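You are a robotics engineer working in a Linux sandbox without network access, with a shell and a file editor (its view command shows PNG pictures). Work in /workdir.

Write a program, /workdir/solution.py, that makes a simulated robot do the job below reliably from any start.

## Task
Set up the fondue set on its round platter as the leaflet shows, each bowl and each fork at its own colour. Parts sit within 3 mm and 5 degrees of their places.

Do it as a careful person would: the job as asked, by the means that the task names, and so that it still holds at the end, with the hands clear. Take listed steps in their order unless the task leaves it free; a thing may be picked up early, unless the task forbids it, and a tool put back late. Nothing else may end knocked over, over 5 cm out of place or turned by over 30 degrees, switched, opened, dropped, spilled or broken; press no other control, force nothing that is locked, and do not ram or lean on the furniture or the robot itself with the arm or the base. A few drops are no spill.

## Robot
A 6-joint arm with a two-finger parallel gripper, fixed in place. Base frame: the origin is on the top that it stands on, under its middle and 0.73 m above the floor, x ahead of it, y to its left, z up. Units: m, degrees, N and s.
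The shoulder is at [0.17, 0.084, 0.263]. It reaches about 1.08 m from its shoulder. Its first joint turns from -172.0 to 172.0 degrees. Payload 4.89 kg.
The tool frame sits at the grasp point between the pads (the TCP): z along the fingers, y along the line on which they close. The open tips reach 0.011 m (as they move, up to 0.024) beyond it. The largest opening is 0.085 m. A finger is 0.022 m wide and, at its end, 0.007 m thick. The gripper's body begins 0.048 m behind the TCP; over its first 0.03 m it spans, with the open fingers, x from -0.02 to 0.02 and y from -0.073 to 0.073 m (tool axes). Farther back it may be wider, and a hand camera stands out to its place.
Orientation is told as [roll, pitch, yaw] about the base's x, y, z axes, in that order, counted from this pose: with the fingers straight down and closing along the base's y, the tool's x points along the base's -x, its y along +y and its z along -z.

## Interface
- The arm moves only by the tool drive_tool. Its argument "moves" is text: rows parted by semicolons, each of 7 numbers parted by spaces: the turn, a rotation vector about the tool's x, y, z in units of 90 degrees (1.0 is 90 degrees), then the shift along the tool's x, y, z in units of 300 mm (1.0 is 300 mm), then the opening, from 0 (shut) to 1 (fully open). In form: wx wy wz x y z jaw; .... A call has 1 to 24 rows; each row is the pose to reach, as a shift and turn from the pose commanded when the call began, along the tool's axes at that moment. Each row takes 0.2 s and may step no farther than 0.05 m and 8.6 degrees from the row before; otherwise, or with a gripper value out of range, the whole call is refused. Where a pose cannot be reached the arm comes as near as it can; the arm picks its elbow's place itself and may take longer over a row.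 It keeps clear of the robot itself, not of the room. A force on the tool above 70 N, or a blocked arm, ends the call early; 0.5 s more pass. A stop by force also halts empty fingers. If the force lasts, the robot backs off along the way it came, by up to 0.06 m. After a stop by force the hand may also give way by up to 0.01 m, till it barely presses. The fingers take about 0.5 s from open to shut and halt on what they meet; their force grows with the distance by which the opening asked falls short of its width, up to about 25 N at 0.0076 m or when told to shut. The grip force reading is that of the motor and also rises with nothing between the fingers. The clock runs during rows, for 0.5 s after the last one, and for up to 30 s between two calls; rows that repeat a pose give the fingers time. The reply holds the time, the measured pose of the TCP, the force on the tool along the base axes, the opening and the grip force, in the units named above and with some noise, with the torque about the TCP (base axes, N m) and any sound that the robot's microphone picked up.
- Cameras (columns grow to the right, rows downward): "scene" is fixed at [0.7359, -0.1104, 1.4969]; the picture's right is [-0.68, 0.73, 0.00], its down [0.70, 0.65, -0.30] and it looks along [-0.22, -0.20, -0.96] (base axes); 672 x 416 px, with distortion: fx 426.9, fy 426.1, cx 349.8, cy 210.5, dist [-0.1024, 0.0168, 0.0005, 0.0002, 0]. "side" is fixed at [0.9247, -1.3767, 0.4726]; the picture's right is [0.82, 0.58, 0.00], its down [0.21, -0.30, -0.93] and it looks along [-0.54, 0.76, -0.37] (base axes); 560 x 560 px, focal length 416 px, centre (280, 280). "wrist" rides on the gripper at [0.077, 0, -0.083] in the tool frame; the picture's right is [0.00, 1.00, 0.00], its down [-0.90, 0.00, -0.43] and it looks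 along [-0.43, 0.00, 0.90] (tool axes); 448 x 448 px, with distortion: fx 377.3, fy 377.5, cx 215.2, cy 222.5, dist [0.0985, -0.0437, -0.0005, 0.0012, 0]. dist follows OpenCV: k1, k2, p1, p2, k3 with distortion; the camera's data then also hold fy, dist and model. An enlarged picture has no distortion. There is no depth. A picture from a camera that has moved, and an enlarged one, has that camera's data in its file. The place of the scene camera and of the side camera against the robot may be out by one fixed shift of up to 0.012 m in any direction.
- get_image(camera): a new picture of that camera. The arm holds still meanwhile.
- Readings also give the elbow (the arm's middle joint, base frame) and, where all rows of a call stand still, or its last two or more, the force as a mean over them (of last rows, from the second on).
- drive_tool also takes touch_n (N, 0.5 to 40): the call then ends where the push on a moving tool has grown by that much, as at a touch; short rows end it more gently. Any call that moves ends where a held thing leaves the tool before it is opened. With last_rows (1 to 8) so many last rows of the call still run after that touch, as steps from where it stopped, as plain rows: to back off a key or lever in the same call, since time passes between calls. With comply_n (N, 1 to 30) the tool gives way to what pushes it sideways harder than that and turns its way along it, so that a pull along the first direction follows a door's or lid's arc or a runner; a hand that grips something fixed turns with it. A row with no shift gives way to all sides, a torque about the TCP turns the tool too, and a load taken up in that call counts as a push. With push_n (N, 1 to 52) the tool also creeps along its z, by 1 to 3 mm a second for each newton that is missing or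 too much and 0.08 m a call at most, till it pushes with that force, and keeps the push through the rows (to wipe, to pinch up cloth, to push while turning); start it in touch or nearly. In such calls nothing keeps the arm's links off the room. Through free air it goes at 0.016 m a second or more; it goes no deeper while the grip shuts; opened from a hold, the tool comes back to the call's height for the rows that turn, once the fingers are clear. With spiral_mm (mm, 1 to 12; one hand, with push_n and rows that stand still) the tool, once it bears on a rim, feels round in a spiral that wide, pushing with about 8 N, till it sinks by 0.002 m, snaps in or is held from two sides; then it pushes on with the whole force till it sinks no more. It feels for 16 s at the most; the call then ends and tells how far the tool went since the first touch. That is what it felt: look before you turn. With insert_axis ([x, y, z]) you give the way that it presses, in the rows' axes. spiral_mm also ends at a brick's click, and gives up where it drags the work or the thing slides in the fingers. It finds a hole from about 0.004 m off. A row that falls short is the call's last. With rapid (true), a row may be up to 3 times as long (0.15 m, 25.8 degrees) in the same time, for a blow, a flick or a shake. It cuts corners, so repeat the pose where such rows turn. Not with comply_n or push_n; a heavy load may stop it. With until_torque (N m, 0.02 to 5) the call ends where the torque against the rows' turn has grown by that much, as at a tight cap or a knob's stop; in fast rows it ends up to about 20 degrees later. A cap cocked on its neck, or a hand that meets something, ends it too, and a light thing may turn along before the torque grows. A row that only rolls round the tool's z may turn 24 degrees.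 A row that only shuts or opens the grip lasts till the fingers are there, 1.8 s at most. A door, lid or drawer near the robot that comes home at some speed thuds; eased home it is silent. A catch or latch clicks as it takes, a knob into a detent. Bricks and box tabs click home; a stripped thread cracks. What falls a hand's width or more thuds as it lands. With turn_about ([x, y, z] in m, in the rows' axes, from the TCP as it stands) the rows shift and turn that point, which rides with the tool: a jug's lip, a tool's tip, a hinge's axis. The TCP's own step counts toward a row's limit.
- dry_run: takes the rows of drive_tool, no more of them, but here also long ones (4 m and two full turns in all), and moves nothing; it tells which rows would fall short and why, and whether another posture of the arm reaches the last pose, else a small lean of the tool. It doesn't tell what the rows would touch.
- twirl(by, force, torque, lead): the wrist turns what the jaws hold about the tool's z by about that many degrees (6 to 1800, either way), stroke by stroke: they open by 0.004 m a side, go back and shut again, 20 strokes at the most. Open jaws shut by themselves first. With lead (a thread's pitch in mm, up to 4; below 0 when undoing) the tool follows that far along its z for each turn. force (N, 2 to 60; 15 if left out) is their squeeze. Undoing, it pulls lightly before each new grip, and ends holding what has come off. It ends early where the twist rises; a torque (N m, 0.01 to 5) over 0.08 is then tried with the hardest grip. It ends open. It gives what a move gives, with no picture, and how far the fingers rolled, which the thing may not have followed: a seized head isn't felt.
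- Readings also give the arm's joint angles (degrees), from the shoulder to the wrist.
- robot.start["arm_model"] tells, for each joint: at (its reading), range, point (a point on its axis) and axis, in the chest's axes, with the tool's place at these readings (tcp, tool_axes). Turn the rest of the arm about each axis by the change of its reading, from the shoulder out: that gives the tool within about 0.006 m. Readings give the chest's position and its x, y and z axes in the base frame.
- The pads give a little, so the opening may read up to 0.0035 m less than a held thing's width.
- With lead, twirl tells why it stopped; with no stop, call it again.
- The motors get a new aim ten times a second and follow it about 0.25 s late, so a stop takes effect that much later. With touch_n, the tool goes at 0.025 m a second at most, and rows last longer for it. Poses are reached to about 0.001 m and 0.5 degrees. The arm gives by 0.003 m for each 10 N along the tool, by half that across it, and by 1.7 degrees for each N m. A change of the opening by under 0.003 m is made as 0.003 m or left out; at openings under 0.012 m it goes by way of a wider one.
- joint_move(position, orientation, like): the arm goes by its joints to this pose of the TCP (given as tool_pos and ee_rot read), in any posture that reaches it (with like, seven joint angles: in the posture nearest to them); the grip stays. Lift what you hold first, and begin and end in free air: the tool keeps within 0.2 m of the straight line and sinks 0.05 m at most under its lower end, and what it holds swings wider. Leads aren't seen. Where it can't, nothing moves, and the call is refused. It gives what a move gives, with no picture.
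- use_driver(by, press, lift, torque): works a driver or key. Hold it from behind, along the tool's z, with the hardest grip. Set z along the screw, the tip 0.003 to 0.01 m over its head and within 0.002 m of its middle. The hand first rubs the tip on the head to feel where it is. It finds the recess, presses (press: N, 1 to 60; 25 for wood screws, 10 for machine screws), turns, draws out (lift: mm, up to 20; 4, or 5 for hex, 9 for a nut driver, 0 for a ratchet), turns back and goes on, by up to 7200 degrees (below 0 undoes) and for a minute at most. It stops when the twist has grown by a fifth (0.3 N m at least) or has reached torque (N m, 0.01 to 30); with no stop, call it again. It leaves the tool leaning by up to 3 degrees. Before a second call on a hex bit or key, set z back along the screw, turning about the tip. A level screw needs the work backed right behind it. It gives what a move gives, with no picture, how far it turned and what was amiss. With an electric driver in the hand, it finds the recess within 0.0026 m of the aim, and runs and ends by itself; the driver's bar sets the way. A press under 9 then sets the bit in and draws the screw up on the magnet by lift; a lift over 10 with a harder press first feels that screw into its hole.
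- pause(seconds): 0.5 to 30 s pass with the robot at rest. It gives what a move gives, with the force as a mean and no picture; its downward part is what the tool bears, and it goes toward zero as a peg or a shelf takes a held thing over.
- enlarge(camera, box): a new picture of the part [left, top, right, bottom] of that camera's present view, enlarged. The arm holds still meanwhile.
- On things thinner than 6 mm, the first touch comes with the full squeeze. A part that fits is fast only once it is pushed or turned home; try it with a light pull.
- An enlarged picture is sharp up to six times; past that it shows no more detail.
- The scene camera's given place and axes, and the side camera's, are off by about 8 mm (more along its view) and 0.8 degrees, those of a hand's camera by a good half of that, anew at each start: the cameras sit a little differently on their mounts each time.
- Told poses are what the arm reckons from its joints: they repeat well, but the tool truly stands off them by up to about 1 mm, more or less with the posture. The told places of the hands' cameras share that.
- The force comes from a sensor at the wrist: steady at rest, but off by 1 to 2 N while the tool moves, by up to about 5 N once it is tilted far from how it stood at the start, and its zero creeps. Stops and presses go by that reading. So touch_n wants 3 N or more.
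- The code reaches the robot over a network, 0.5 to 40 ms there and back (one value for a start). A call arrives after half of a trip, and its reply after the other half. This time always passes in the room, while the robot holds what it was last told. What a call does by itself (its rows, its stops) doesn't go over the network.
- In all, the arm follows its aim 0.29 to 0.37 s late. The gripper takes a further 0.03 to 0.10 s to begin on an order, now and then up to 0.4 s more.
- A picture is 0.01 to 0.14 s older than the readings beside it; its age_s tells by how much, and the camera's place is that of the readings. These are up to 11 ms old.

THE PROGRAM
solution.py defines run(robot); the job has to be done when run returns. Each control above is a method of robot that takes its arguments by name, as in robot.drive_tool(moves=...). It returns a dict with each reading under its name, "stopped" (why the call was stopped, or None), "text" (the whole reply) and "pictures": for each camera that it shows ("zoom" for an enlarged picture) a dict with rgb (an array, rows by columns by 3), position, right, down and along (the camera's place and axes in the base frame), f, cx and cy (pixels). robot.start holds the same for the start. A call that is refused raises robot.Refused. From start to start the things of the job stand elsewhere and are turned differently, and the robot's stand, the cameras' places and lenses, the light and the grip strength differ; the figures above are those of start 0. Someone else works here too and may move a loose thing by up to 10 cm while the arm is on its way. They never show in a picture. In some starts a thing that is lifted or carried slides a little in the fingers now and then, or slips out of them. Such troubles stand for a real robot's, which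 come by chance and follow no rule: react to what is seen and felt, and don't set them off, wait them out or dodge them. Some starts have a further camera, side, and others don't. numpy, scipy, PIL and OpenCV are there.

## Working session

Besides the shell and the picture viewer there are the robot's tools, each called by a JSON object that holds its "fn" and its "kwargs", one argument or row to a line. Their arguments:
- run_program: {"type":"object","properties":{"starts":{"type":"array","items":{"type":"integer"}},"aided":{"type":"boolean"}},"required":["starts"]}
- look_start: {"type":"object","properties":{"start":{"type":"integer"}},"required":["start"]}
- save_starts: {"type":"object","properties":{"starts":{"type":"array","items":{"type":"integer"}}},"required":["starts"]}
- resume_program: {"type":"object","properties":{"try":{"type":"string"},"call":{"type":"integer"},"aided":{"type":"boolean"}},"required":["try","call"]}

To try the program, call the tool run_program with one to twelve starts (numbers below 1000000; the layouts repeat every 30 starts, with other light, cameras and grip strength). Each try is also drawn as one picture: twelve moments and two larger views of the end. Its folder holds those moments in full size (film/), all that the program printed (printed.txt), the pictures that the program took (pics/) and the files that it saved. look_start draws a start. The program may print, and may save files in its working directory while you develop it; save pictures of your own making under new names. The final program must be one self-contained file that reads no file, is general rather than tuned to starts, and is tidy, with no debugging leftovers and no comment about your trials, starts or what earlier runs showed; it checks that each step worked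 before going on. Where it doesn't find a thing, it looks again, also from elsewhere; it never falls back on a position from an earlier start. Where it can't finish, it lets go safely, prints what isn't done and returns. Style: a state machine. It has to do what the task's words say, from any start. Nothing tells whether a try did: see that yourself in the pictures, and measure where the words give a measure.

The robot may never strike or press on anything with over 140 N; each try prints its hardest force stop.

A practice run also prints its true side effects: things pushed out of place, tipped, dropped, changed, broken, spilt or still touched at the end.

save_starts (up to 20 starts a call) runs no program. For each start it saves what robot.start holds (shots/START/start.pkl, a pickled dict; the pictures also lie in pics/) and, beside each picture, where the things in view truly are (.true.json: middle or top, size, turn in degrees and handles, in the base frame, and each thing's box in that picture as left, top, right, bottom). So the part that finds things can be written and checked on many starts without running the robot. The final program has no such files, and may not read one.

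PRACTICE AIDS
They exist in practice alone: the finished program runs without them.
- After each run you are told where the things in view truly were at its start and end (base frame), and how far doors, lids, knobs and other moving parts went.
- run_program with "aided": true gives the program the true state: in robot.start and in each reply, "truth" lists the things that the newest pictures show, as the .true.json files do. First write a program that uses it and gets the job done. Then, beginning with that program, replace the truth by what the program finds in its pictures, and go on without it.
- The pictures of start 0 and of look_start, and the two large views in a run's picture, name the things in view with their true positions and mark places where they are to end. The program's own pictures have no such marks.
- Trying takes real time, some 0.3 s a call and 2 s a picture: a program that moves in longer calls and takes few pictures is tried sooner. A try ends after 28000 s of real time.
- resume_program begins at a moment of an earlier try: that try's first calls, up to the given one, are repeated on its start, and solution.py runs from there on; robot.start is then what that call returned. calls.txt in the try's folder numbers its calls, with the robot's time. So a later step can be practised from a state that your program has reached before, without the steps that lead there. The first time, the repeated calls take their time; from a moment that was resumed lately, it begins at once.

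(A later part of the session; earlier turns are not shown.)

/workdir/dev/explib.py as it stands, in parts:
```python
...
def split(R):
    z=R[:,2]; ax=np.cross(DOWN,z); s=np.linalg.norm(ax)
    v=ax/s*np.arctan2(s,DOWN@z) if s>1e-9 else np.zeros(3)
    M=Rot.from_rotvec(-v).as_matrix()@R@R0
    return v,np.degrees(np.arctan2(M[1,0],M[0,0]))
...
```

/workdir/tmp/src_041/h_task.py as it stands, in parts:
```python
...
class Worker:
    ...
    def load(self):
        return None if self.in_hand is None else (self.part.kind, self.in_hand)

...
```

View /workdir/runs/041_start191/film.png

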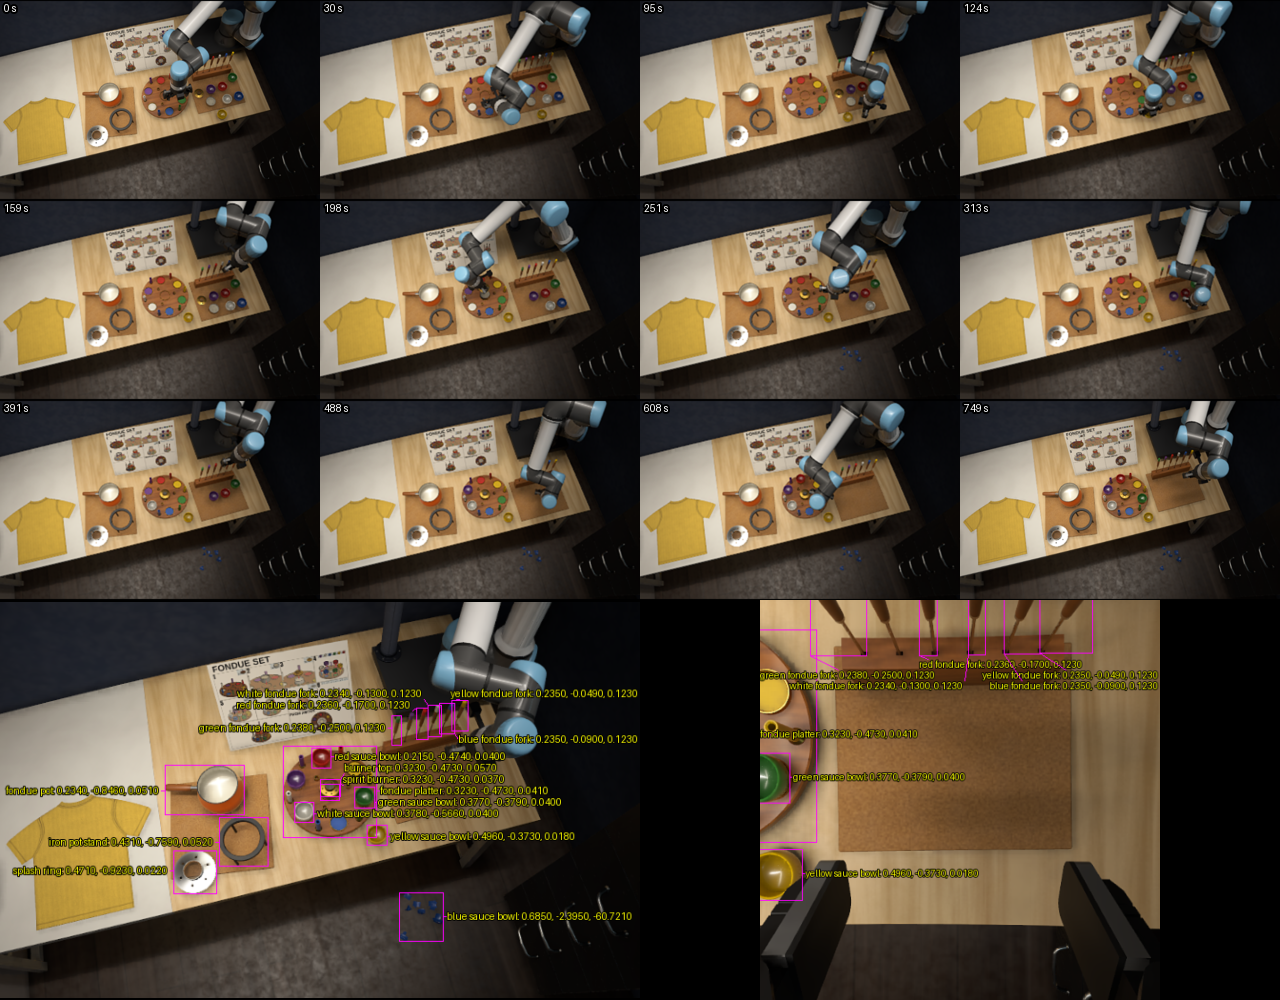

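```bash
cd /workdir && cat src/c_arm.py src/d_grasp.py
```

```text
# ------------------------------------------------------------------ the arm's shape and its clearance

FULL_OPENING = 0.085
SHOULDER = np.array([0.06, 0.0, 0.263])
UPPER_ARM, FOREARM = 0.425, 0.392
LINK_RADII = np.array([0.080, 0.080, 0.065, 0.060, 0.046])
ARM_MARGIN = 0.008
MAST_ANGLE = -105.0


def posture(pose):
    """Joint angles (1, 2, 4, 5, 6, 7) and the links' end points, or None out of reach."""
    tcp, x, y, z = pose[:3, 3], pose[:3, 0], pose[:3, 1], pose[:3, 2]
    wrist = tcp - 0.242 * z - SHOULDER
    if np.hypot(*wrist[:2]) < 0.2:
        return None
    j1 = np.arctan2(wrist[1], wrist[0]) - np.arcsin(0.134 / np.hypot(*wrist[:2]))
    ahead = np.array([np.cos(j1), np.sin(j1), 0])
    side = np.array([-ahead[1], ahead[0], 0])
    if abs(z @ side) > 0.95:
        return None
    link = unit(z[2] * -ahead + (z @ ahead) * UP)
    knuckle = wrist - 0.1 * link
    out, up = knuckle @ ahead, knuckle[2]
    bend = (out ** 2 + up ** 2 - UPPER_ARM ** 2 - FOREARM ** 2) / (2 * UPPER_ARM * FOREARM)
    if not -0.92 < bend < 0.965:
        return None
    j4 = np.arccos(bend)
    j2 = np.arctan2(out, up) - np.arctan2(FOREARM * np.sin(j4), UPPER_ARM + FOREARM * bend)
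    j5 = j2 + j4 + np.arctan2(link[2], link @ ahead)
    joints = np.degrees([j1, j2, j4, j5, np.arccos(z @ side), np.arctan2(y @ link, -x @ link)])
    if joints[0] < MAST_ANGLE or abs(joints[5]) > 168 or not -55 < joints[3] < 200:
        return None
    elbow = UPPER_ARM * (np.sin(j2) * ahead + np.cos(j2) * UP)
    links = [(0.138 * side, elbow + 0.138 * side), (elbow + 0.007 * side, knuckle - 0.127 * side),
             (knuckle - 0.127 * side, knuckle), (knuckle, wrist), (wrist, wrist + 0.11 * z)]
    return joints, np.array(links) + SHOULDER


def finger_reach(gap):
    """How far the finger tips stand out beyond the TCP."""
    return np.sqrt(0.0572 ** 2 - (gap / 2 - 0.005) ** 2) - 0.0332


def hand_boxes(gap):
    """Boxes in the tool frame, for y >= 0: pad, finger, linkage, body and camera mount."""
    tip, half = finger_reach(gap), gap / 2
    boxes = np.array([[-0.011, half, tip - 0.02, 0.011, half + 0.010, tip],
                      [-0.012, half, tip - 0.04, 0.012, half + 0.016, tip - 0.018],
                      [-0.020, max(half - 0.012, 0), -0.05, 0.020, half + 0.031, tip - 0.036],
                      [-0.020, -0.1, -0.100, 0.020, 0.062 + 0.13 * gap, -0.048],
                      [-0.042, -0.1, -0.150, 0.042, 0.042, -0.075],
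                      [-0.064, -0.1, -0.116, 0.103, 0.024, -0.072]])
    return boxes[:, :3], boxes[:, 3:]


def load_distance(solids, points):
    """Signed distances from points, given in a part's frame, to that part."""
    nearest = []
    for start, end, radius in solids:
        length = norm(end - start)
        along = (points - start) @ (end - start) / length
        across = norm(points - start - np.outer(along / length, end - start), axis=1)
        outside = np.stack([across - radius, np.maximum(-along, along - length)], 1)
        nearest.append(norm(np.maximum(outside, 0), axis=1) + np.minimum(outside.max(1), 0))
    return np.min(nearest, 0)


class Space:
    """Tells how much room the arm, the hand and a held part have among the obstacles."""

    def __init__(self, balls):
        self.points, self.radii = balls[:, :3], balls[:, 3]

    def arm_room(self, pose):
        found = posture(pose)
        if found is None:
            return -1.0
        room = 1.0
        for (start, end), radius in zip(found[1], LINK_RADII):
            low = min(start[2], end[2])
            near = self.points[:, 2] > low - radius - 0.05
            gaps = line_distance(self.points[near], start, end) - self.radii[near]
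            room = min(room, gaps.min(initial=low - TRAY_TOP) - radius - ARM_MARGIN)
        return room

    def hand_room(self, pose, gap):
        low, high = hand_boxes(gap)
        local = apply(inverse(pose), self.points)
        local[:, 1] = abs(local[:, 1])
        near = (abs(local - [0.02, 0, -0.06]) < [0.14, 0.13, 0.14]).all(1)
        gaps = box_distance(local[near], low, high).min(1) - self.radii[near]
        rise = pose[2, :3] * [1, -np.sign(pose[2, 1]), 1]
        lowest = pose[2, 3] + (np.where(rise > 0, low, high) @ rise).min()
        return gaps.min(initial=lowest + 0.005)

    def load_room(self, pose, kind):
        local = apply(inverse(pose), self.points)
        near = norm(local, axis=1) < 0.3
        gaps = load_distance(SOLIDS[kind], local[near]) - self.radii[near]
        balls = OUTLINES[kind]
        return gaps.min(initial=(apply(pose, balls[:, :3])[:, 2] - balls[:, 3]).min() - TRAY_TOP)

    def room(self, poses, gap, load=None, give_up=-0.02):
        """The least room along the poses; load is (kind, the part's pose in the tool frame)."""
        least = 1.0
        for pose in poses:
            least = min(least, self.arm_room(pose))
            if least > give_up:
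                least = min(least, self.hand_room(pose, gap))
            if least > give_up and load:
                least = min(least, self.load_room(pose @ load[1], load[0]))
            if least <= give_up:
                break
        return least


def lean_and_yaw(pose):
    """Splits the tool's orientation; the yaw is unwound as the last joint has to turn."""
    lean = swing(-UP, pose[:3, 2])
    yaw = azimuth(rotation(-lean) @ -pose[:3, 0])
    wrist = pose[:3, 3] - 0.242 * pose[:3, 2] - SHOULDER
    found = posture(pose)
    natural = found[0][0] - found[0][5] if found else azimuth(wrist) - 15
    return lean, natural + wrap(yaw - natural)


def between(start, end, step=0.045, turn=8.0):
    """Poses along the straight way from one pose (left out) to another."""
    (lean0, yaw0), (lean1, yaw1) = lean_and_yaw(start), lean_and_yaw(end)
    shift = end[:3, 3] - start[:3, 3]
    count = int(max(norm(shift) / step, (abs(yaw1 - yaw0) + norm(lean1 - lean0)) / turn) + 0.999)
    return [frame(start[:3, 3] + f * shift,
                  rotation(lean0 + f * (lean1 - lean0)) @ rotation((yaw0 + f * (yaw1 - yaw0)) * UP) @ FINGERS_DOWN)
            for f in np.linspace(0, 1, max(count, 1) + 1)[1:]]


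def along_way(corners, step=0.045, turn=8.0):
    return [pose for start, end in zip(corners, corners[1:]) for pose in between(start, end, step, turn)]


def detours(start, end):
    """Corners to put between two poses, from the shortest way to ever wider ones."""
    def at_height(pose, z):
        return shifted(pose, max(z - pose[2, 3], 0) * UP)

    yield []
    low, middle = min(start[2, 3], end[2, 3]), (start[:3, 3] + end[:3, 3]) / 2
    for z in low + np.array([0.015, 0.035, 0.07, 0.12, 0.18, 0.25, 0.32]):
        above_start, above_end = at_height(start, z), at_height(end, z)
        yield [above_start, above_end]
        halfway = between(above_start, above_end, 0.01)
        for out in (0.07, 0.15):
            yield [above_start, shifted(halfway[len(halfway) // 2], [out, 0, 0]), above_end]
    random = np.random.default_rng(0)
    for _ in range(120):
        z = low + random.uniform(0.02, 0.32)
        via = [*(middle[:2] + random.normal([0.06, 0], 0.1)), z]
        yield [at_height(start, z * random.integers(2)), frame(via, start[:3, :3]),
               frame(via, end[:3, :3]), at_height(end, z * random.integers(2))]


def find_way(space, start, end, gap, load=None):
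    """Corners of a short way between two poses, or None. Only near its ends may it be tight."""
    ends = [(pose[:3, 3], max(space.room([pose], gap, load), -0.03)) for pose in (start, end)]
    if ends[1][1] < 0:
        return None
    for wanted in (0.014, 0.004):
        for vias in detours(start, end):
            corners = [start]
            for pose in vias + [end]:
                if not np.allclose(pose, corners[-1], atol=1e-4):
                    corners.append(pose)
            if all(max(space.room([pose], gap, load), -0.03)
                   >= min(wanted, *(room - 0.002 + 15 * wanted * norm(pose[:3, 3] - at) for at, room in ends))
                   for pose in along_way(corners, 0.015, 5.0)):
                return corners[1:]
    return None


# ------------------------------------------------------------------ driving the arm

class Setback(Exception):
    """A step did not go as planned."""


class Arm:
    """Drives the tool by absolute poses and keeps track of the pose last commanded."""

    def __init__(self, robot):
        self.robot = robot
        self.read(robot.start)
        self.aim = self.pose
        self.opening = min(self.gap, FULL_OPENING)

    def read(self, reply):
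        axes = Rotation.from_euler("xyz", reply["ee_rot"], degrees=True).as_matrix() @ FINGERS_DOWN
        self.pose = frame(reply["tool_pos"], axes)
        self.gap = reply["finger_gap"]

    def correct_aim(self):
        """Stops by touch leave the commanded pose a little unsure; the reading at rest helps to restore it."""
        self.aim = shifted(self.aim, 0.3 * (self.pose - self.aim)[:3, 3])

    def send(self, poses, **options):
        steps = [inverse(self.aim) @ pose for pose in poses]
        rows = [[*rotation_vector(step[:3, :3]) / 90, *step[:3, 3] / 0.3, self.opening / FULL_OPENING]
                for step in steps]
        reply = self.robot.drive_tool(moves=";".join(" ".join(f"{value:.5f}" for value in row) for row in rows),
                                      **options)
        self.read(reply)
        return reply

    def step_back(self, passed):
        """Goes back from the limit of the arm's reach to the last pose that it passed before."""
        nearest = np.argmin([norm(pose - self.pose) for pose in passed])
        self.aim, back = self.pose, passed[max(nearest - 1, 0)]
        self.send(between(self.aim, back)[:22] + [back])

    def drive(self, poses, **options):
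        """Runs through the poses, one to a row; tells whether a touch ended it early."""
        while poses:
            back = self.aim[:3, :3].T
            batch = list(itertools.takewhile(lambda pose: np.trace(back @ pose[:3, :3]) > -0.9, poses[:24]))
            poses = poses[len(batch):]
            reply = self.send(batch, **options)
            stopped, fell_short = reply["stopped"], "out of reach" in reply["text"]
            if stopped and "row's line" in stopped:
                line = batch[-1][:3, 3] - self.aim[:3, 3]
                done = (self.pose[:3, 3] - self.aim[:3, 3]) @ line / (line @ line + 1e-12)
                self.aim = shifted(self.aim, done * line)
                return True
            if fell_short:
                self.step_back([self.aim, *batch])
            if stopped or fell_short or norm(batch[-1][:3, 3] - self.pose[:3, 3]) > 0.015:
                self.aim = self.pose
                raise Setback(stopped or "the arm fell short")
            self.aim = batch[-1]
        return False

    def move(self, *corners, step=0.045, turn=8.0, rest=2, **options):
        poses = along_way([self.aim, *corners], step, turn) or [self.aim]
        return self.drive(poses + poses[-1:] * rest, **options)

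    def shift(self, shift, step=0.02):
        self.move(shifted(self.aim, shift), step=step)

    def feel(self, pose, force=3.0, step=0.003):
        """Creeps toward the pose; tells whether it met something on the way."""
        return self.move(pose, step=step, rest=0, touch_n=force)

    def set_opening(self, opening):
        self.opening = float(np.clip(opening, 0, FULL_OPENING))
        self.drive([self.aim] * 3)


# ------------------------------------------------------------------ choosing how to hold a part

# Width between the pads, opening on the way in, and the lowest level the finger tips may reach.
GRIPS = dict(burner=(0.058, 0.070, 0.011), top=(0.031, 0.046, 0.0115), bowl=(0.058, 0.070, 0.013),
             stand=(0.014, 0.034, 0.062), pot=(0.0065, 0.026, 0.060), ring=(0.055, 0.072, 0.0165),
             fork=(0.012, 0.025, 0.198))
APPROACH = 0.06


def grips_for(kind):
    """Tool poses in the part's frame that hold it, with a cost for being unsteady or hard to watch."""
    width, _, floor = GRIPS[kind]
    pitches = dict(fork=(8, 15), ring=(15, 25, 35, 45, 52)).get(kind, (15, 25, 35, 45))
    yaws = dict(fork=(90, 270), ring=range(0, 360, 6)).get(kind, range(0, 360, 15))
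    for pitch in (0, *pitches, *np.negative(pitches)):
        lean = np.radians(pitch)
        height = floor + finger_reach(width) * np.cos(lean) + 0.011 * abs(np.sin(lean))
        cost = abs(pitch) / 45 + max(-pitch, 0) / 20
        for yaw in yaws:
            if kind not in ("stand", "pot"):
                yield hand_pose(height * UP, yaw, pitch), cost
            elif kind == "stand" or abs(wrap(yaw)) > 40:
                for side in (90, -90):
                    hides_handle = kind == "pot" and not 0 < wrap(yaw) * side / 90 < 65
                    rim = LEG_CIRCLE if kind == "stand" else 0.061
                    yield hand_pose(polar(rim, yaw, height), yaw + side, pitch), cost + hides_handle


def backed_off(pose, distance):
    return shifted(pose, -distance * pose[:3, 2])


def room_to_work(space, pose, opening, rise):
    """Room for going in to the pose, opening or shutting there, and lifting."""
    poses = [pose, backed_off(pose, 0.02), backed_off(pose, APPROACH), shifted(pose, rise / 2 * UP),
             shifted(pose, rise * UP)]
    return space.room(poses, opening, give_up=0.0)


def choose_release(space, kind, in_hand, goal, present):
    """Of the turns that leave the goal the same, the one with good room and little turning: score and turn."""
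    best = (-np.inf, None)
    present_yaw = lean_and_yaw(present)[1]
    for turn in range(0, 360, SYMMETRY[kind] or 15):
        pose = goal @ spun(turn) @ inverse(in_hand)
        room = room_to_work(space, pose, GRIPS[kind][1], 0.07)
        askew = kind == "fork" and turn % 90 != 0
        score = min(room, 0.012) / 0.003 - abs(lean_and_yaw(pose)[1] - present_yaw) / 240 - askew
        if room > 0 and score > best[0]:
            best = (score, turn)
    return best


def choose_grip(space, thing, goal, present):
    """The grip that leaves the most room both where the part is and where it is to go: score and grip."""
    present_yaw = lean_and_yaw(present)[1]
    ranked = []
    for grip, cost in grips_for(thing.kind):
        pose = thing.pose @ grip
        room = room_to_work(space, pose, GRIPS[thing.kind][1], 0.07)
        if room > 0:
            cost += abs(lean_and_yaw(pose)[1] - present_yaw) / 480
            cost += 0.8 * sum(norm(pose[:3, :3] - axes) < 0.3 for axes in thing.failed_grips)
            ranked.append((min(room, 0.012) / 0.003 - cost, grip))
    best, best_score = None, -np.inf
    for score, grip in sorted(ranked, key=lambda entry: -entry[0])[:80]:
        if score + 4 <= best_score + 0.15:
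            break
        score += choose_release(space, thing.kind, inverse(grip), goal, thing.pose @ grip)[0]
        if score > best_score:
            best, best_score = grip, score
    return best_score, best
```

```bash
cd /workdir && cat runs/041_start191/pics/003_wrist.json; python3 - <<'E'
import json,glob,cv2,numpy as np
t={int(l.split()[0]):l.split()[1] for l in open('runs/041_start191/calls.txt')}
ims=[]
for f in sorted(glob.glob('runs/041_start191/pics/*_wrist.png')):
    n=int(f.split('/')[-1][:3])
    if n and 165<float(t[n])<300:
        d=json.load(open(f[:-3]+'json')); p=np.array(d['position'])
        im=cv2.resize(cv2.imread(f),(260,260),interpolation=cv2.INTER_AREA)
        cv2.putText(im,f"{n} {t[n]}s %.2f %.2f %.2f"%tuple(p),(3,14),0,.45,(0,255,0),1); ims.append(im)
while len(ims)%7: ims.append(ims[0]*0)
cv2.imwrite('tmp/a.png',np.vstack([np.hstack(ims[i:i+7]) for i in range(0,len(ims),7)]))
E
```

```text
{"position": [0.355, -0.1216, 0.6006], "right": [-0.0047, 1.0, 0.003], "down": [1.0, 0.0047, 0.0061], "along": [0.0061, 0.003, -1.0], "f": 377.3, "cx": 215.2, "cy": 222.5, "fy": 377.5, "dist": [0.0985, -0.0437, -0.0005, 0.0012, 0], "model": "radial", "age_s": 0.05}Traceback (most recent call last):
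  File "<stdin>", line 6, in <module>
KeyError: 442
```

View /workdir/tmp/a.png

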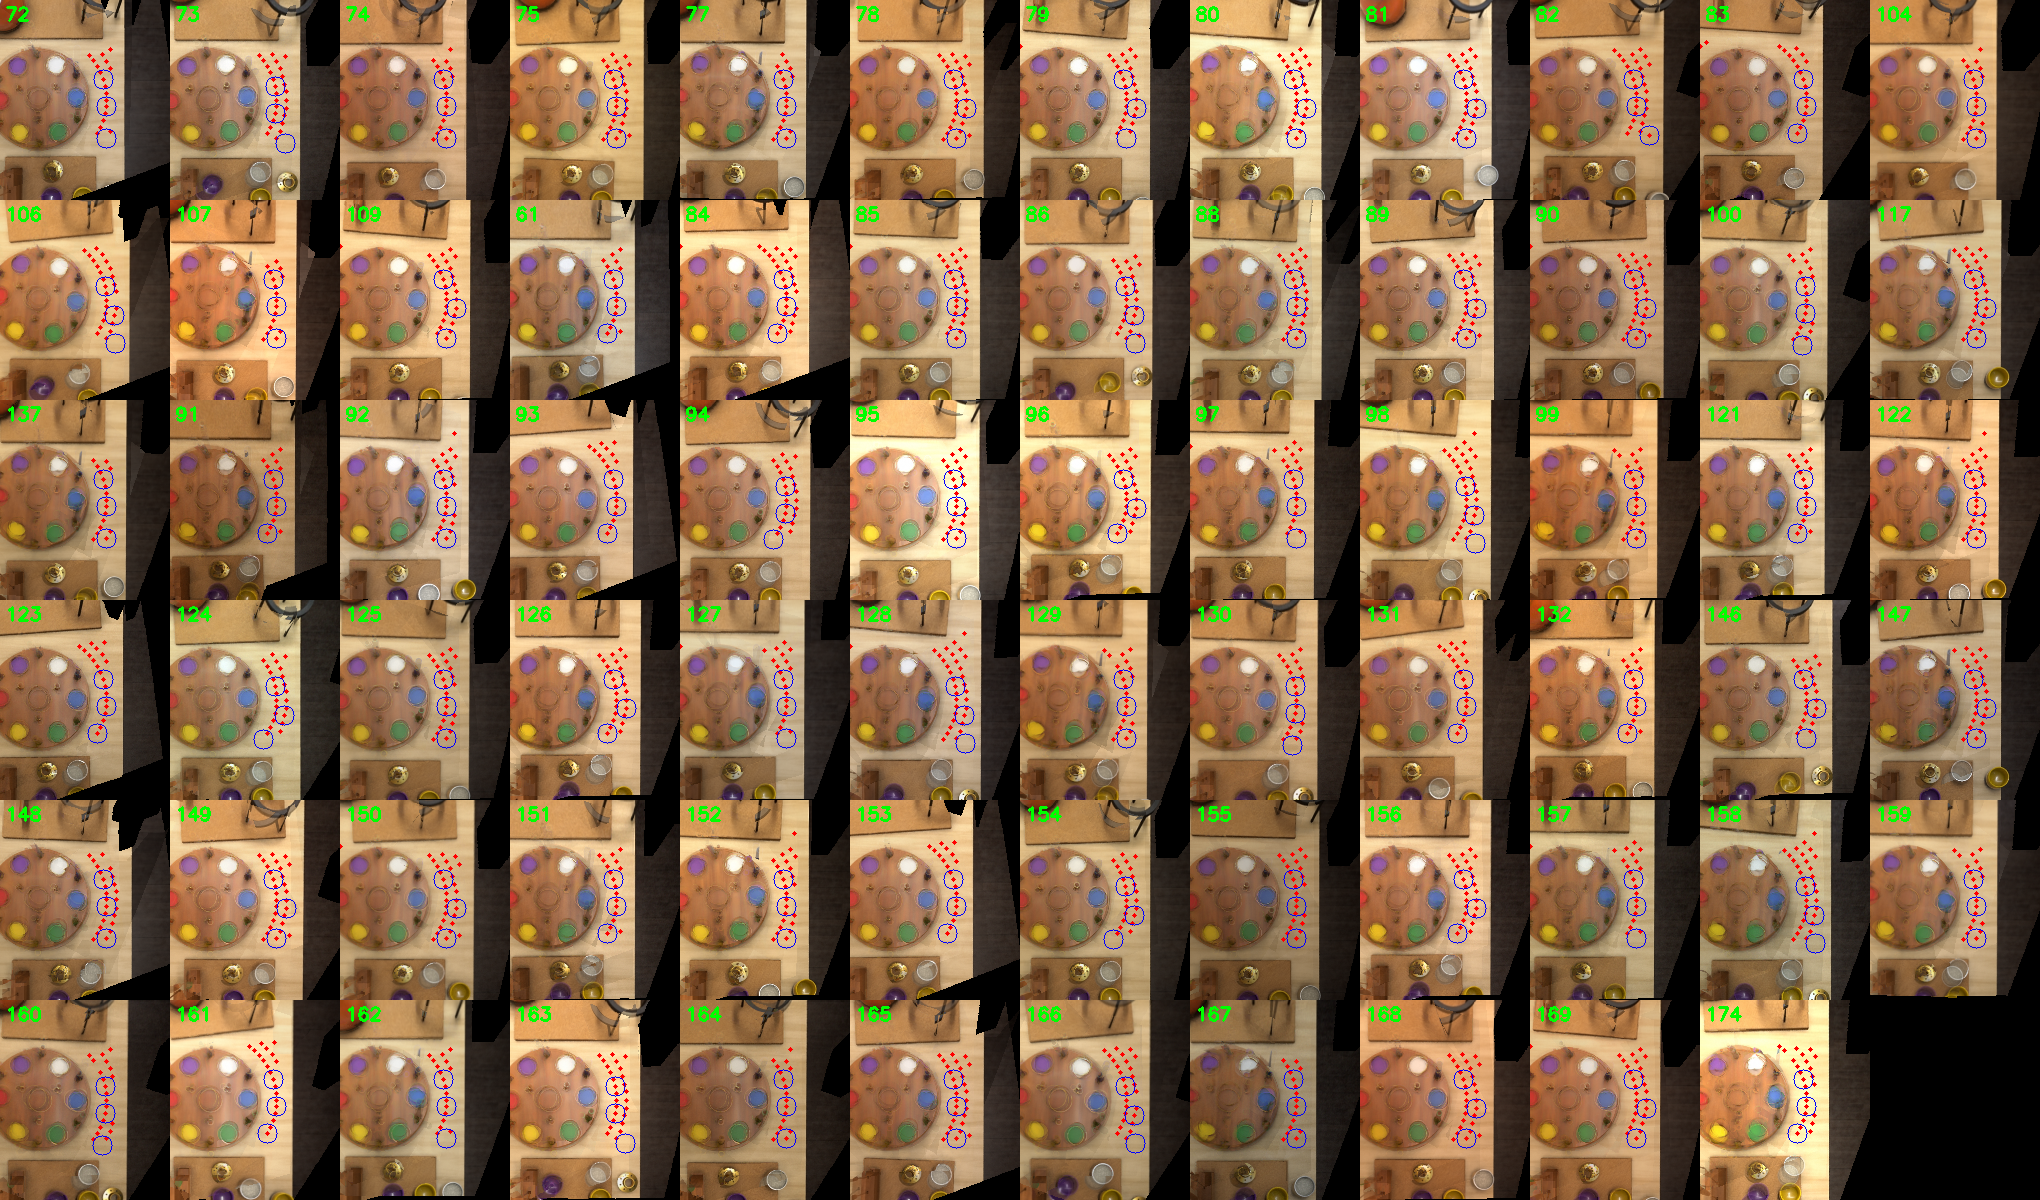

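```bash
cd /workdir && cat > tmp/wr.py <<'E'
import json,glob,cv2,numpy as np,sys
run,t0,t1=sys.argv[1],float(sys.argv[2]),float(sys.argv[3]); k=int(sys.argv[4]) if len(sys.argv)>4 else 260
C=[l.split() for l in open(f'runs/{run}/calls.txt') if 'get_image' in l]
ims=[]
for c,f in zip(C,sorted(glob.glob(f'runs/{run}/pics/*_wrist.png'),key=lambda f:int(f.split('/')[-1].split('_')[0]))[1:]):
    if t0<float(c[1])<t1:
        d=json.load(open(f[:-3]+'json')); p=np.array(d['position'])
        im=cv2.resize(cv2.imread(f),(k,k),interpolation=cv2.INTER_AREA)
        cv2.putText(im,f"{f.split('/')[-1][:3]} {c[1]}s %.2f %.2f %.2f"%tuple(p),(3,14),0,.45,(0,255,0),1); ims.append(im)
n=1850//k
while len(ims)%n: ims.append(ims[0]*0)
cv2.imwrite('tmp/a.png',np.vstack([np.hstack(ims[i:i+n]) for i in range(0,len(ims),n)]))
E
python3 tmp/wr.py 041_start191 165 300
```

```text
(no output)
```

View /workdir/tmp/a.png

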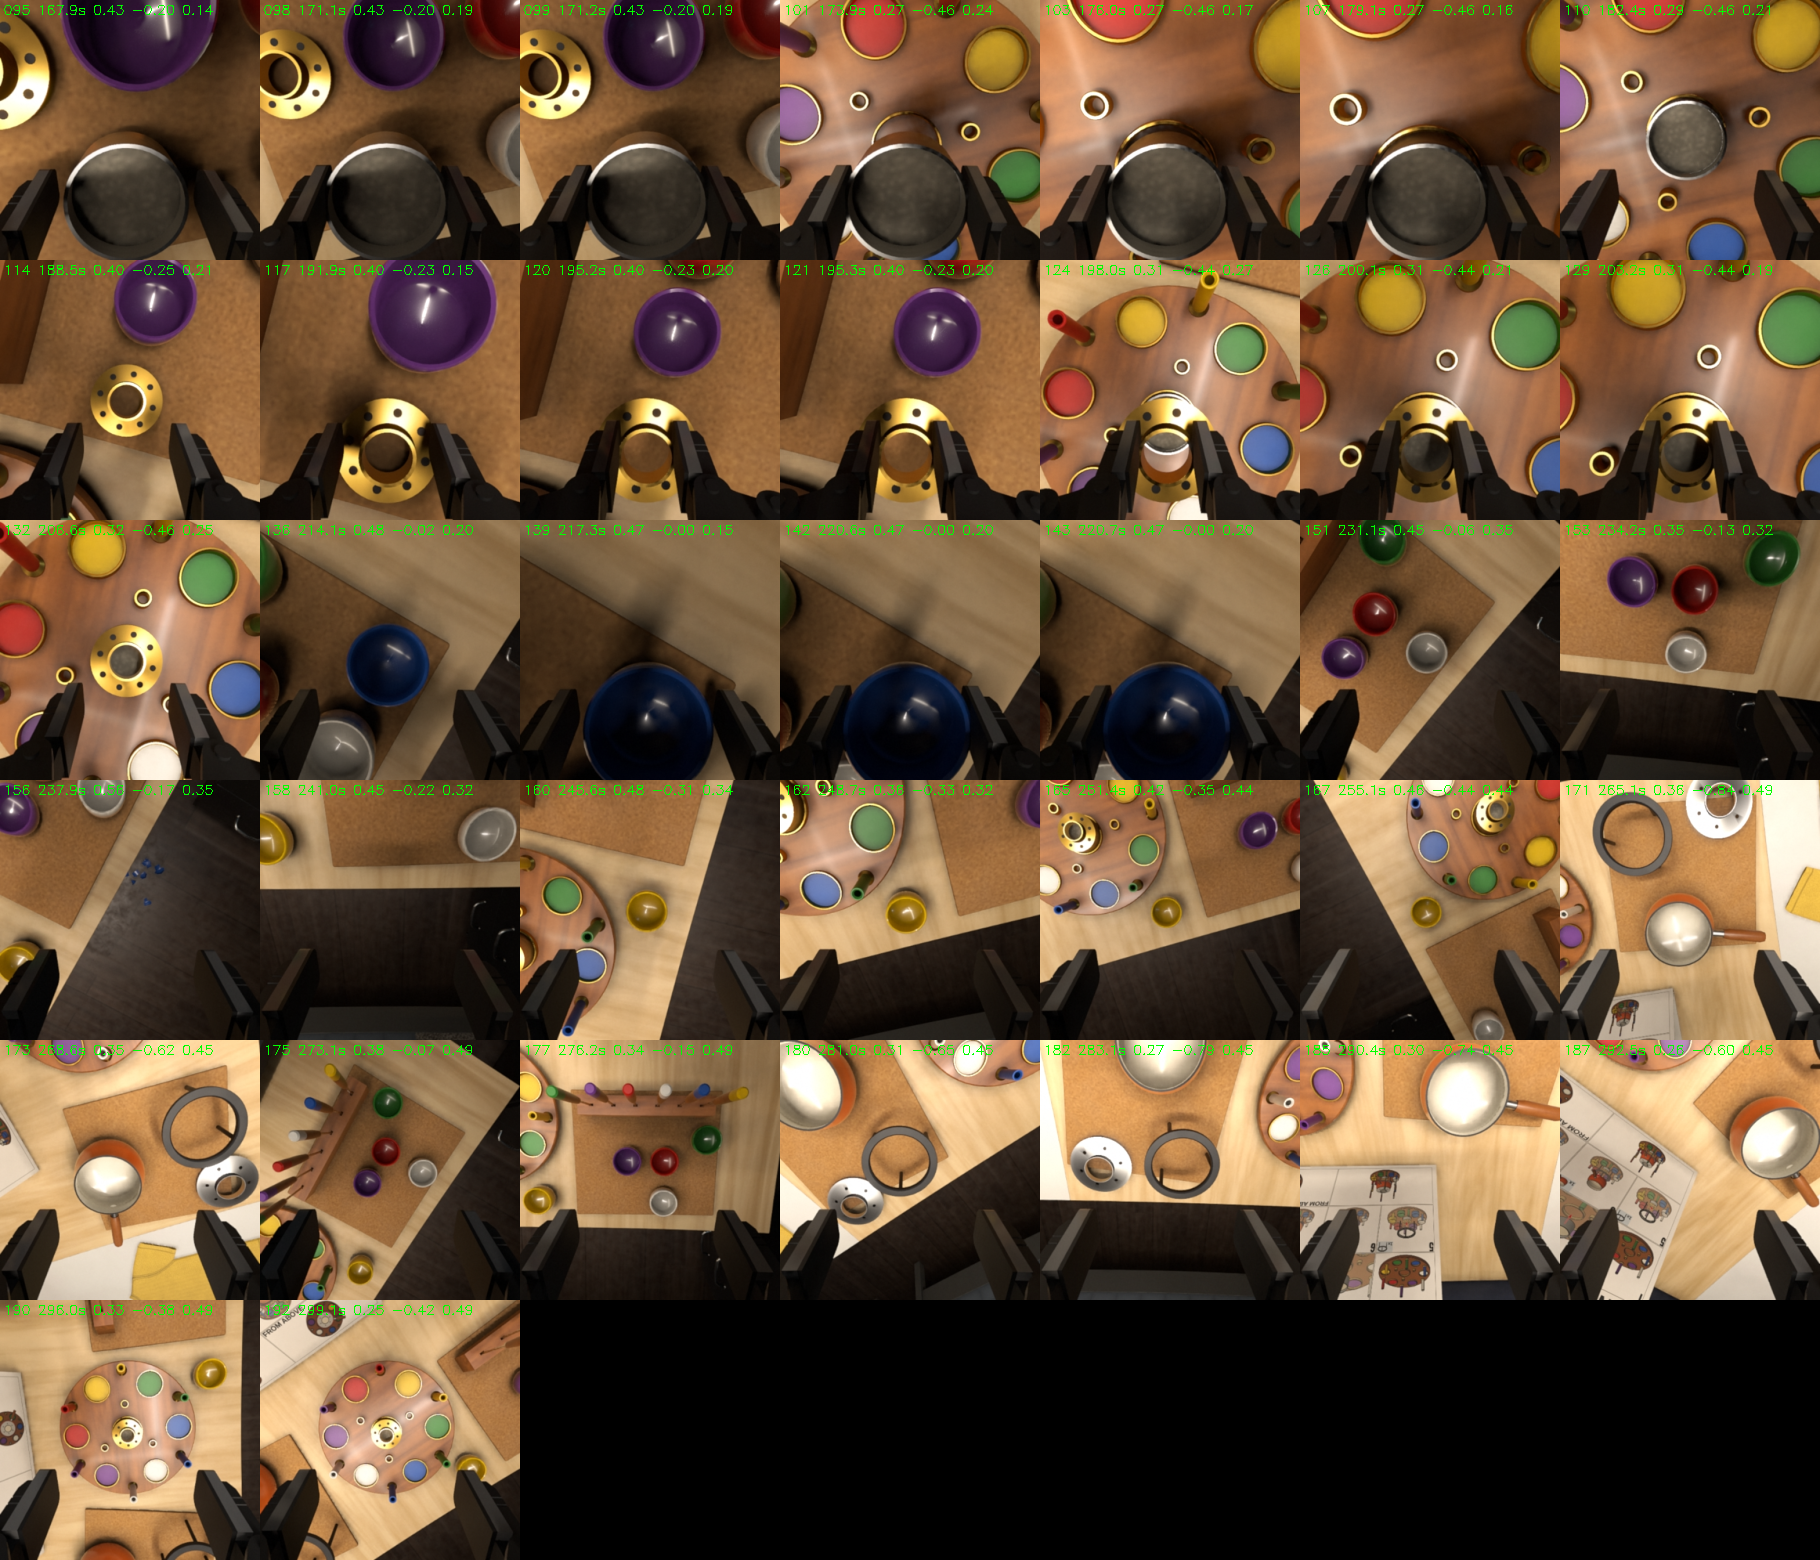

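```bash
cd /workdir && python3 tmp/wr.py 041_start191 480 749 200
```

```text
(no output)
```

View /workdir/tmp/a.png

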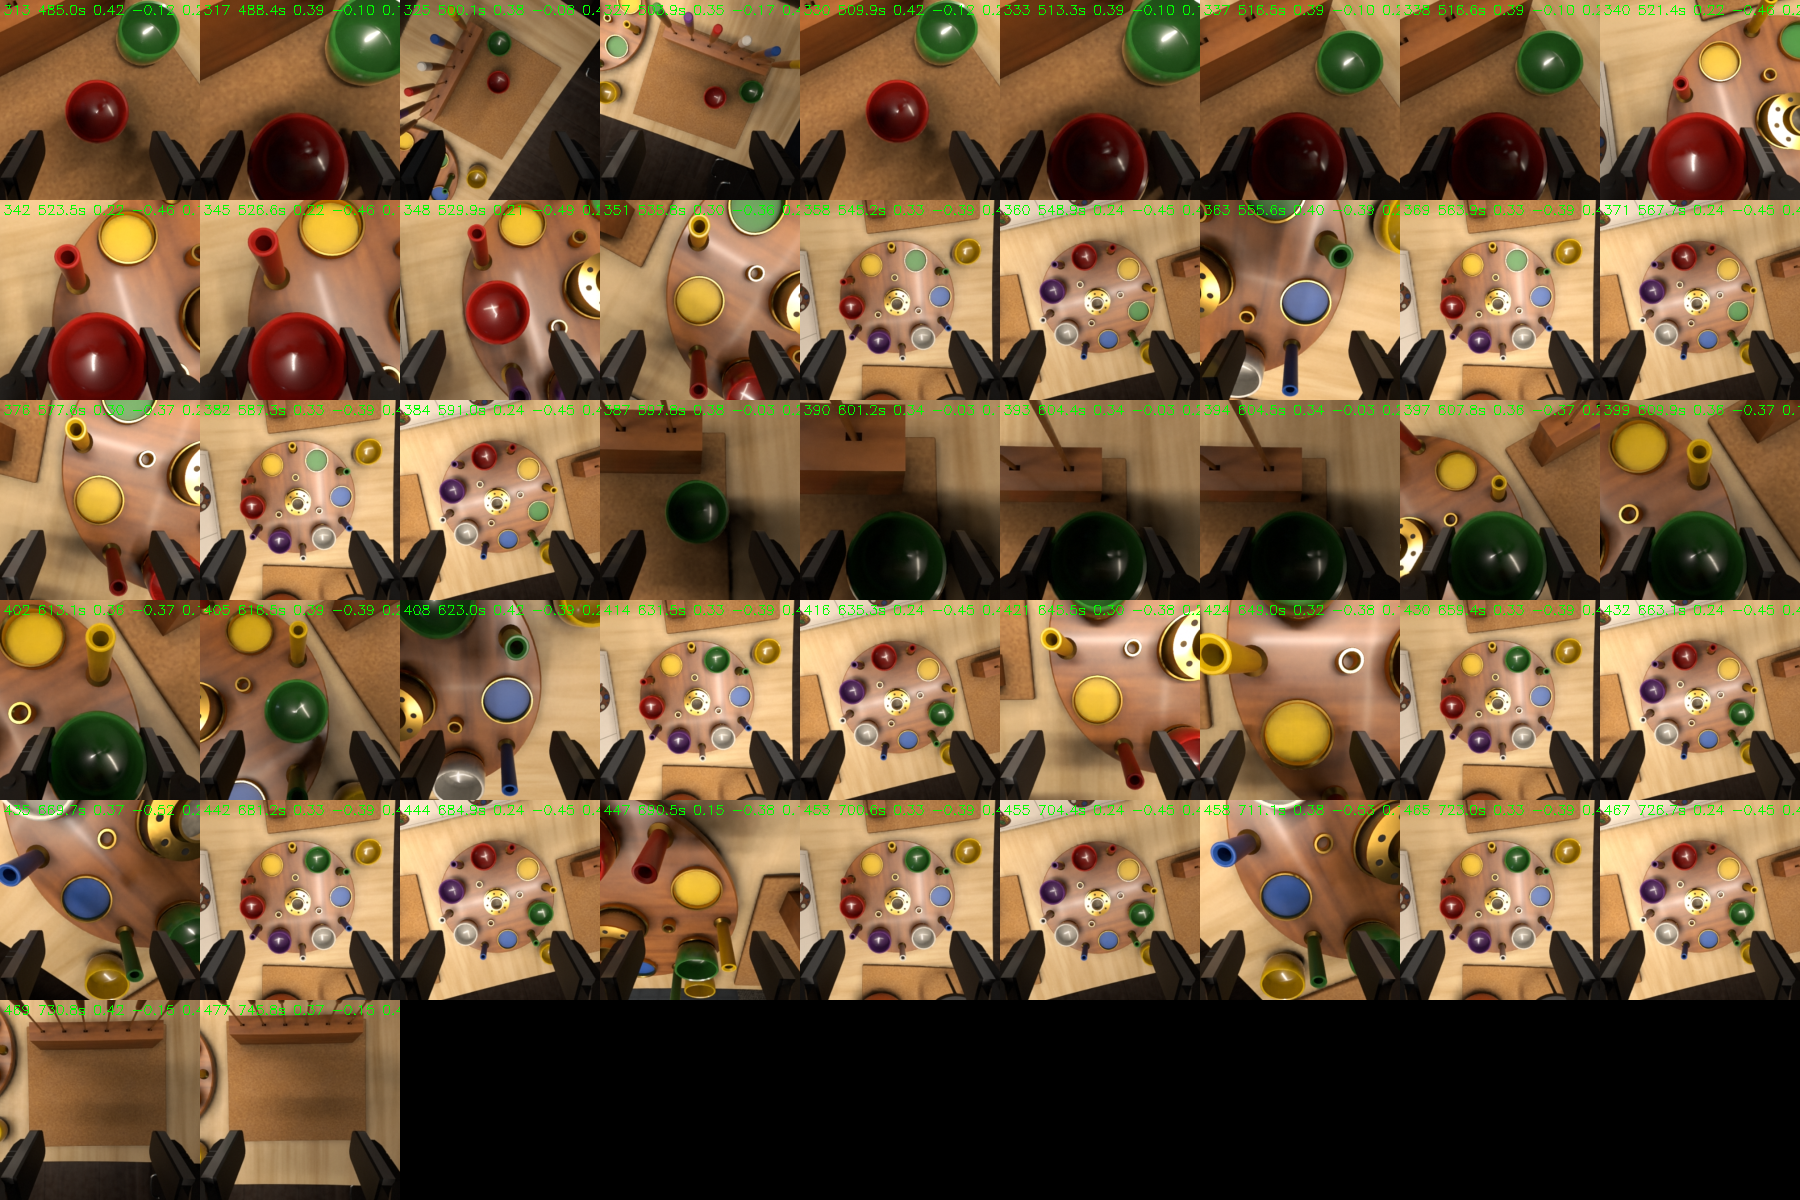

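```bash
cd /workdir; cat src/e_shapes.py | sed -n 1,160p; python3 tmp/wr.py 041_start191 0 130 230
```

```text
# ------------------------------------------------------------------ what the parts look like

ALL, NEAR, FAR = 0, 1, -1


class Shape:
    """The edges of a part, in its own frame.

    rims:    (radius, height, half that shows, frame if not the part's own) of circles
    bodies:  (frame, profile of (radius, height)) of turned bodies, which give outlines
    bulges:  (radius, height, roundness, steepest slope) of rounded bands, which give outlines too
    lines:   (corners, the way their face looks) of chains of straight edges
    covers:  (height, inner radius, outer radius) of discs that hide what lies behind them
    patches: (colour, or None for the part's own, points) of places that show a colour
    """

    def __init__(self, rims=(), bodies=(), bulges=(), lines=(), covers=(), patches=()):
        self.bulges, self.covers, self.patches = bulges, covers, patches
        rows = []
        for radius, height, half, *place in rims:
            place = place[0] if place else frame()
            out = circle(1.0, int(np.clip(radius / 0.0007, 14, 72)), start=0.1)
            rows.append(np.c_[apply(place, radius * out + height * UP), np.cross(UP, out) @ place[:3, :3].T,
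                              half * out @ place[:3, :3].T])
        for corners, facing in lines:
            for start, end in itertools.pairwise(np.array(corners, float)):
                points = np.linspace(start, end, int(norm(end - start) / 0.008) + 5)[1:-1]
                rows.append(np.c_[points, np.tile([*unit(end - start), *facing], (len(points), 1))])
        self.creases = np.vstack(rows)
        self.bodies = []
        for place, profile in bodies:
            steps = []
            for low, high in zip(np.array(profile), np.array(profile[1:])):
                count, slope = int(norm(high - low) / 0.005) + 1, unit(high - low)
                steps += [[*(low + (high - low) * (k + 0.5) / count), slope[1], -slope[0]] for k in range(count)]
            self.bodies.append((place, np.array(steps)))

    def edges(self, eye):
        """Points on the edges, their directions, and which of them show from the eye."""
        points, directions = [self.creases[:, :3]], [self.creases[:, 3:6]]
        shown = [((eye - points[0]) * self.creases[:, 6:]).sum(1) >= 0]
        for place, steps in self.bodies:
            seen_from = apply(inverse(place), eye)
            radius, height, outward, upward = steps.T
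            cosine = (radius * outward + (height - seen_from[2]) * upward) / (norm(seen_from[:2]) * outward + 1e-9)
            for sign in (1, -1):
                a = np.arctan2(seen_from[1], seen_from[0]) + sign * np.arccos(np.clip(cosine, -1, 1))
                point = np.c_[radius * np.cos(a), radius * np.sin(a), height]
                normal = np.c_[outward * np.cos(a), outward * np.sin(a), upward]
                points.append(apply(place, point))
                directions.append(np.cross(normal, point - seen_from) @ place[:3, :3].T)
                shown.append(abs(cosine) < 0.9)
        for radius, height, roundness, steepest in self.bulges:
            out = circle(1.0, 48)
            ahead, above = out @ eye - radius + roundness, eye[2] - height
            slope = np.arctan2(above, ahead) - np.arccos(np.minimum(roundness / np.hypot(above, ahead), 1))
            normal = np.cos(slope)[:, None] * out + np.sin(slope)[:, None] * UP
            points.append((radius - roundness) * out + height * UP + roundness * normal)
            directions.append(np.cross(normal, points[-1] - eye))
            shown.append(abs(slope) < np.radians(steepest))
        points, directions, shown = np.vstack(points), np.vstack(directions), np.concatenate(shown)
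        for height, inner, outer in self.covers:
            share = (height - points[:, 2]) / (eye[2] - points[:, 2] + 1e-9)
            passing = norm(points[:, :2] + share[:, None] * (eye[:2] - points[:, :2]), axis=1)
            shown &= ~((share > 1e-3) & (share < 1) & (passing > inner) & (passing < outer))
        return points, directions, shown


SEAT_RIMS = [(0.0261, 0.0263, ALL), (0.0245, 0.0263, NEAR), (0.0239, 0.0235, FAR)]


@functools.cache
def platter_shape(free_seats=(), free_middle=False):
    rims, bodies = [(0.1452, 0.0195, ALL)], []
    for angle in TUBE_ANGLE.values():
        tube = frame(polar(TUBE_CIRCLE, angle))
        rims += [(0.0072, 0.0815, ALL, tube), (0.0039, 0.0810, ALL, tube), (0.0105, PLATTER_TOP, NEAR, tube)]
        bodies.append((tube, [(0.007, 0.035), (0.007, 0.080)]))
    for colour in free_seats:
        rims += [(*rim, frame(polar(SEAT_CIRCLE, SEAT_ANGLE[colour]))) for rim in SEAT_RIMS]
    if free_middle:
        rims += [(0.0328, 0.0297, ALL), (0.0305, 0.0297, ALL)]
        rims += [(r, 0.0335, ALL, frame(polar(LEG_CIRCLE, a))) for r in (0.0082, 0.0056) for a in LEG_ANGLES]
    patches = [(colour, circle(0.010, 4, polar(SEAT_CIRCLE, angle, 0.026))) for colour, angle in SEAT_ANGLE.items()]
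    return Shape(rims, bodies, patches=patches)


def rectangle(back, front, right, left, height):
    return [(x, y, height) for x, y in ((back, right), (front, right), (front, left), (back, left), (back, right))]


POT_HANDLE = frame([0.066, 0, 0.0565], rotation([0, 90, 0]))
TINE = [(0, 0.023), (0.0012, 0.023), (0.0012, 0.004), (0.0023, 0), (0.0034, 0.004), (0.0034, 0.0285), (0.0018, 0.0357)]
TINES = [([(side * x, face * 0.0008, z) for x, z in TINE], (0, face, 0)) for side in (1, -1) for face in (1, -1)]
HANDLE_RIMS = [(0.0045, 0.2304, ALL), (0.0061, 0.2284, ALL), (0.0060, 0.2057, NEAR), (0.0042, 0.142, NEAR)]
CAP = [(None, np.outer([0.212, 0.217, 0.222, 0.226], UP))]
SHAPES = dict(
    seat=Shape(SEAT_RIMS),
    burner=Shape(
        rims=[(0.0289, 0.030, ALL), (0.0269, 0.030, ALL), (0.0271, 0.022, FAR), (0.0286, 0.0004, NEAR)],
        bodies=[(frame(), [(0.0289, 0.002), (0.0289, 0.028)])],
        covers=[(0.030, 0.027, 0.029), (0.0218, 0, 0.0287), (0.012, 0, 0.0284)],
        patches=[("steel", circle(0.014, 8, 0.025 * UP))]),
    top=Shape(
        rims=[(0.0300, 0.0083, ALL), (0.0150, 0.023, ALL), (0.0130, 0.023, ALL), (0.0156, 0.0106, NEAR)]
        + [(0.0024, 0.0100, ALL, frame(polar(0.0225, a))) for a in range(0, 360, 45)],
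        covers=[(0.023, 0, 0.0152), (0.016, 0, 0.015)],
        patches=[("brass", circle(0.022, 8, 0.009 * UP, np.pi / 8))]),
    bowl=Shape(
        rims=[(0.0286, 0.0354, ALL), (0.0260, 0.0351, ALL)],
        bodies=[(frame(), [(0.0289, 0.018), (0.0289, 0.034)])],
        bulges=[(0.0291, 0.017, 0.020, 50)],
        covers=[(0.034, 0, 0.0284), (0.020, 0, 0.0284)],
        patches=[(None, circle(0.017, 8, 0.026 * UP))]),
    stand=Shape(
        rims=[(0.0655, 0.088, ALL), (0.0537, 0.088, ALL), (0.0657, 0.0782, NEAR), (0.0520, 0.0785, FAR)]
        + [(0.0033, 0.0018, NEAR, frame(polar(LEG_CIRCLE, a))) for a in LEG_ANGLES],
        bodies=[(frame(polar(LEG_CIRCLE, a)), [(0.0036, 0.012), (0.0036, 0.078)]) for a in LEG_ANGLES],
        covers=[(0.0879, 0.0535, 0.0658), (0.0791, 0.0525, 0.0655)],
        patches=[("iron", circle(0.060, 12, 0.088 * UP))]),
    pot=Shape(
        rims=[(0.0623, 0.085, ALL), (0.0595, 0.085, ALL), (0.0109, 0.1022, ALL, POT_HANDLE)],
        bodies=[(POT_HANDLE, [(0.0069, 0.006), (0.0069, 0.018)]),
                (POT_HANDLE, [(0.0101, 0.024), (0.0115, 0.058), (0.0109, 0.098)])],
        bulges=[(0.070, 0.045, 0.072, 45)],
        covers=[(0.0849, 0, 0.061)],
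        patches=[("steel", circle(0.040, 8, 0.083 * UP))]),
    ring=Shape(
        rims=[(0.0641, 0.008, ALL), (0.0273, 0.028, ALL), (0.0289, 0.0165, NEAR), (0.0277, 0.0147, FAR)]
        + [(0.0034, 0, ALL, spun(a) @ frame([0.043, 0, 0.0123], rotation([0, 14, 0]))) for a in range(0, 360, 60)],
        covers=[(height, 0.0272, 0.0282) for height in (0.028, 0.025, 0.022, 0.019)],
        patches=[("steel", circle(0.052, 12, 0.011 * UP, np.pi / 12))]),
    fork=Shape(
        rims=HANDLE_RIMS,
        bodies=[(frame(), [(0.0017, 0.040), (0.0017, 0.135)]),
                (frame(), [(0.0050, 0.147), (0.0059, 0.180), (0.0060, 0.226)])],
        lines=TINES,
        covers=[(0.2283, 0, 0.0056), (0.18, 0, 0.0055), (0.146, 0, 0.004)],
        patches=CAP),
    handle=Shape(rims=HANDLE_RIMS, covers=[(0.2283, 0, 0.0056)]),
    cap=Shape(rims=HANDLE_RIMS[:3], bodies=[(frame(), [(0.0060, 0.200), (0.0060, 0.226)])], patches=CAP),
    tines=Shape(lines=TINES, bodies=[(frame(), [(0.0017, 0.040), (0.0017, 0.060)])]),
    rack=Shape(
        lines=[(rectangle(-0.017, 0.017, -0.132, 0.132, RACK_TOP), UP), (rectangle(*TRAY, TRAY_TOP)[:4], UP),
               (rectangle(*TRAY, TRAY_TOP)[3:], (-1, 0, 0.3))]
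        + [([(x, -0.132, TRAY_TOP), (x, 0.132, TRAY_TOP)], (x, 0, 0)) for x in (-0.017, 0.017)]
        + [([(x, y - 0.004, RACK_TOP), (x, y + 0.004, RACK_TOP)], UP) for x in (-0.002, 0.002) for y in SLOTS],
        patches=[("wood", np.array([[0.009, y, RACK_TOP] for y in SLOTS]))]),
    leaflet=Shape(
        lines=[([on_leaflet(*corner) for corner in corners], on_leaflet(0, 1)[::-1] * [1, 1, -1]) for corners in (
            [(-0.21, 0.297), (-0.21, 0), (0.21, 0), (0.21, 0.297)], [(-0.2, 0.096), (0.2, 0.096)],
            [(-0.2, 0.187), (0.2, 0.187)], [(0, 0.01), (0, 0.27)],
            [(-0.104, 0.1), (-0.104, 0.27)], [(0.104, 0.1), (0.104, 0.27)])],
        patches=[("paper", np.array([on_leaflet(aside, up) for aside in (-0.19, -0.03, 0.03, 0.19)
                                     for up in (0.02, 0.05, 0.105)]))]),
)
```

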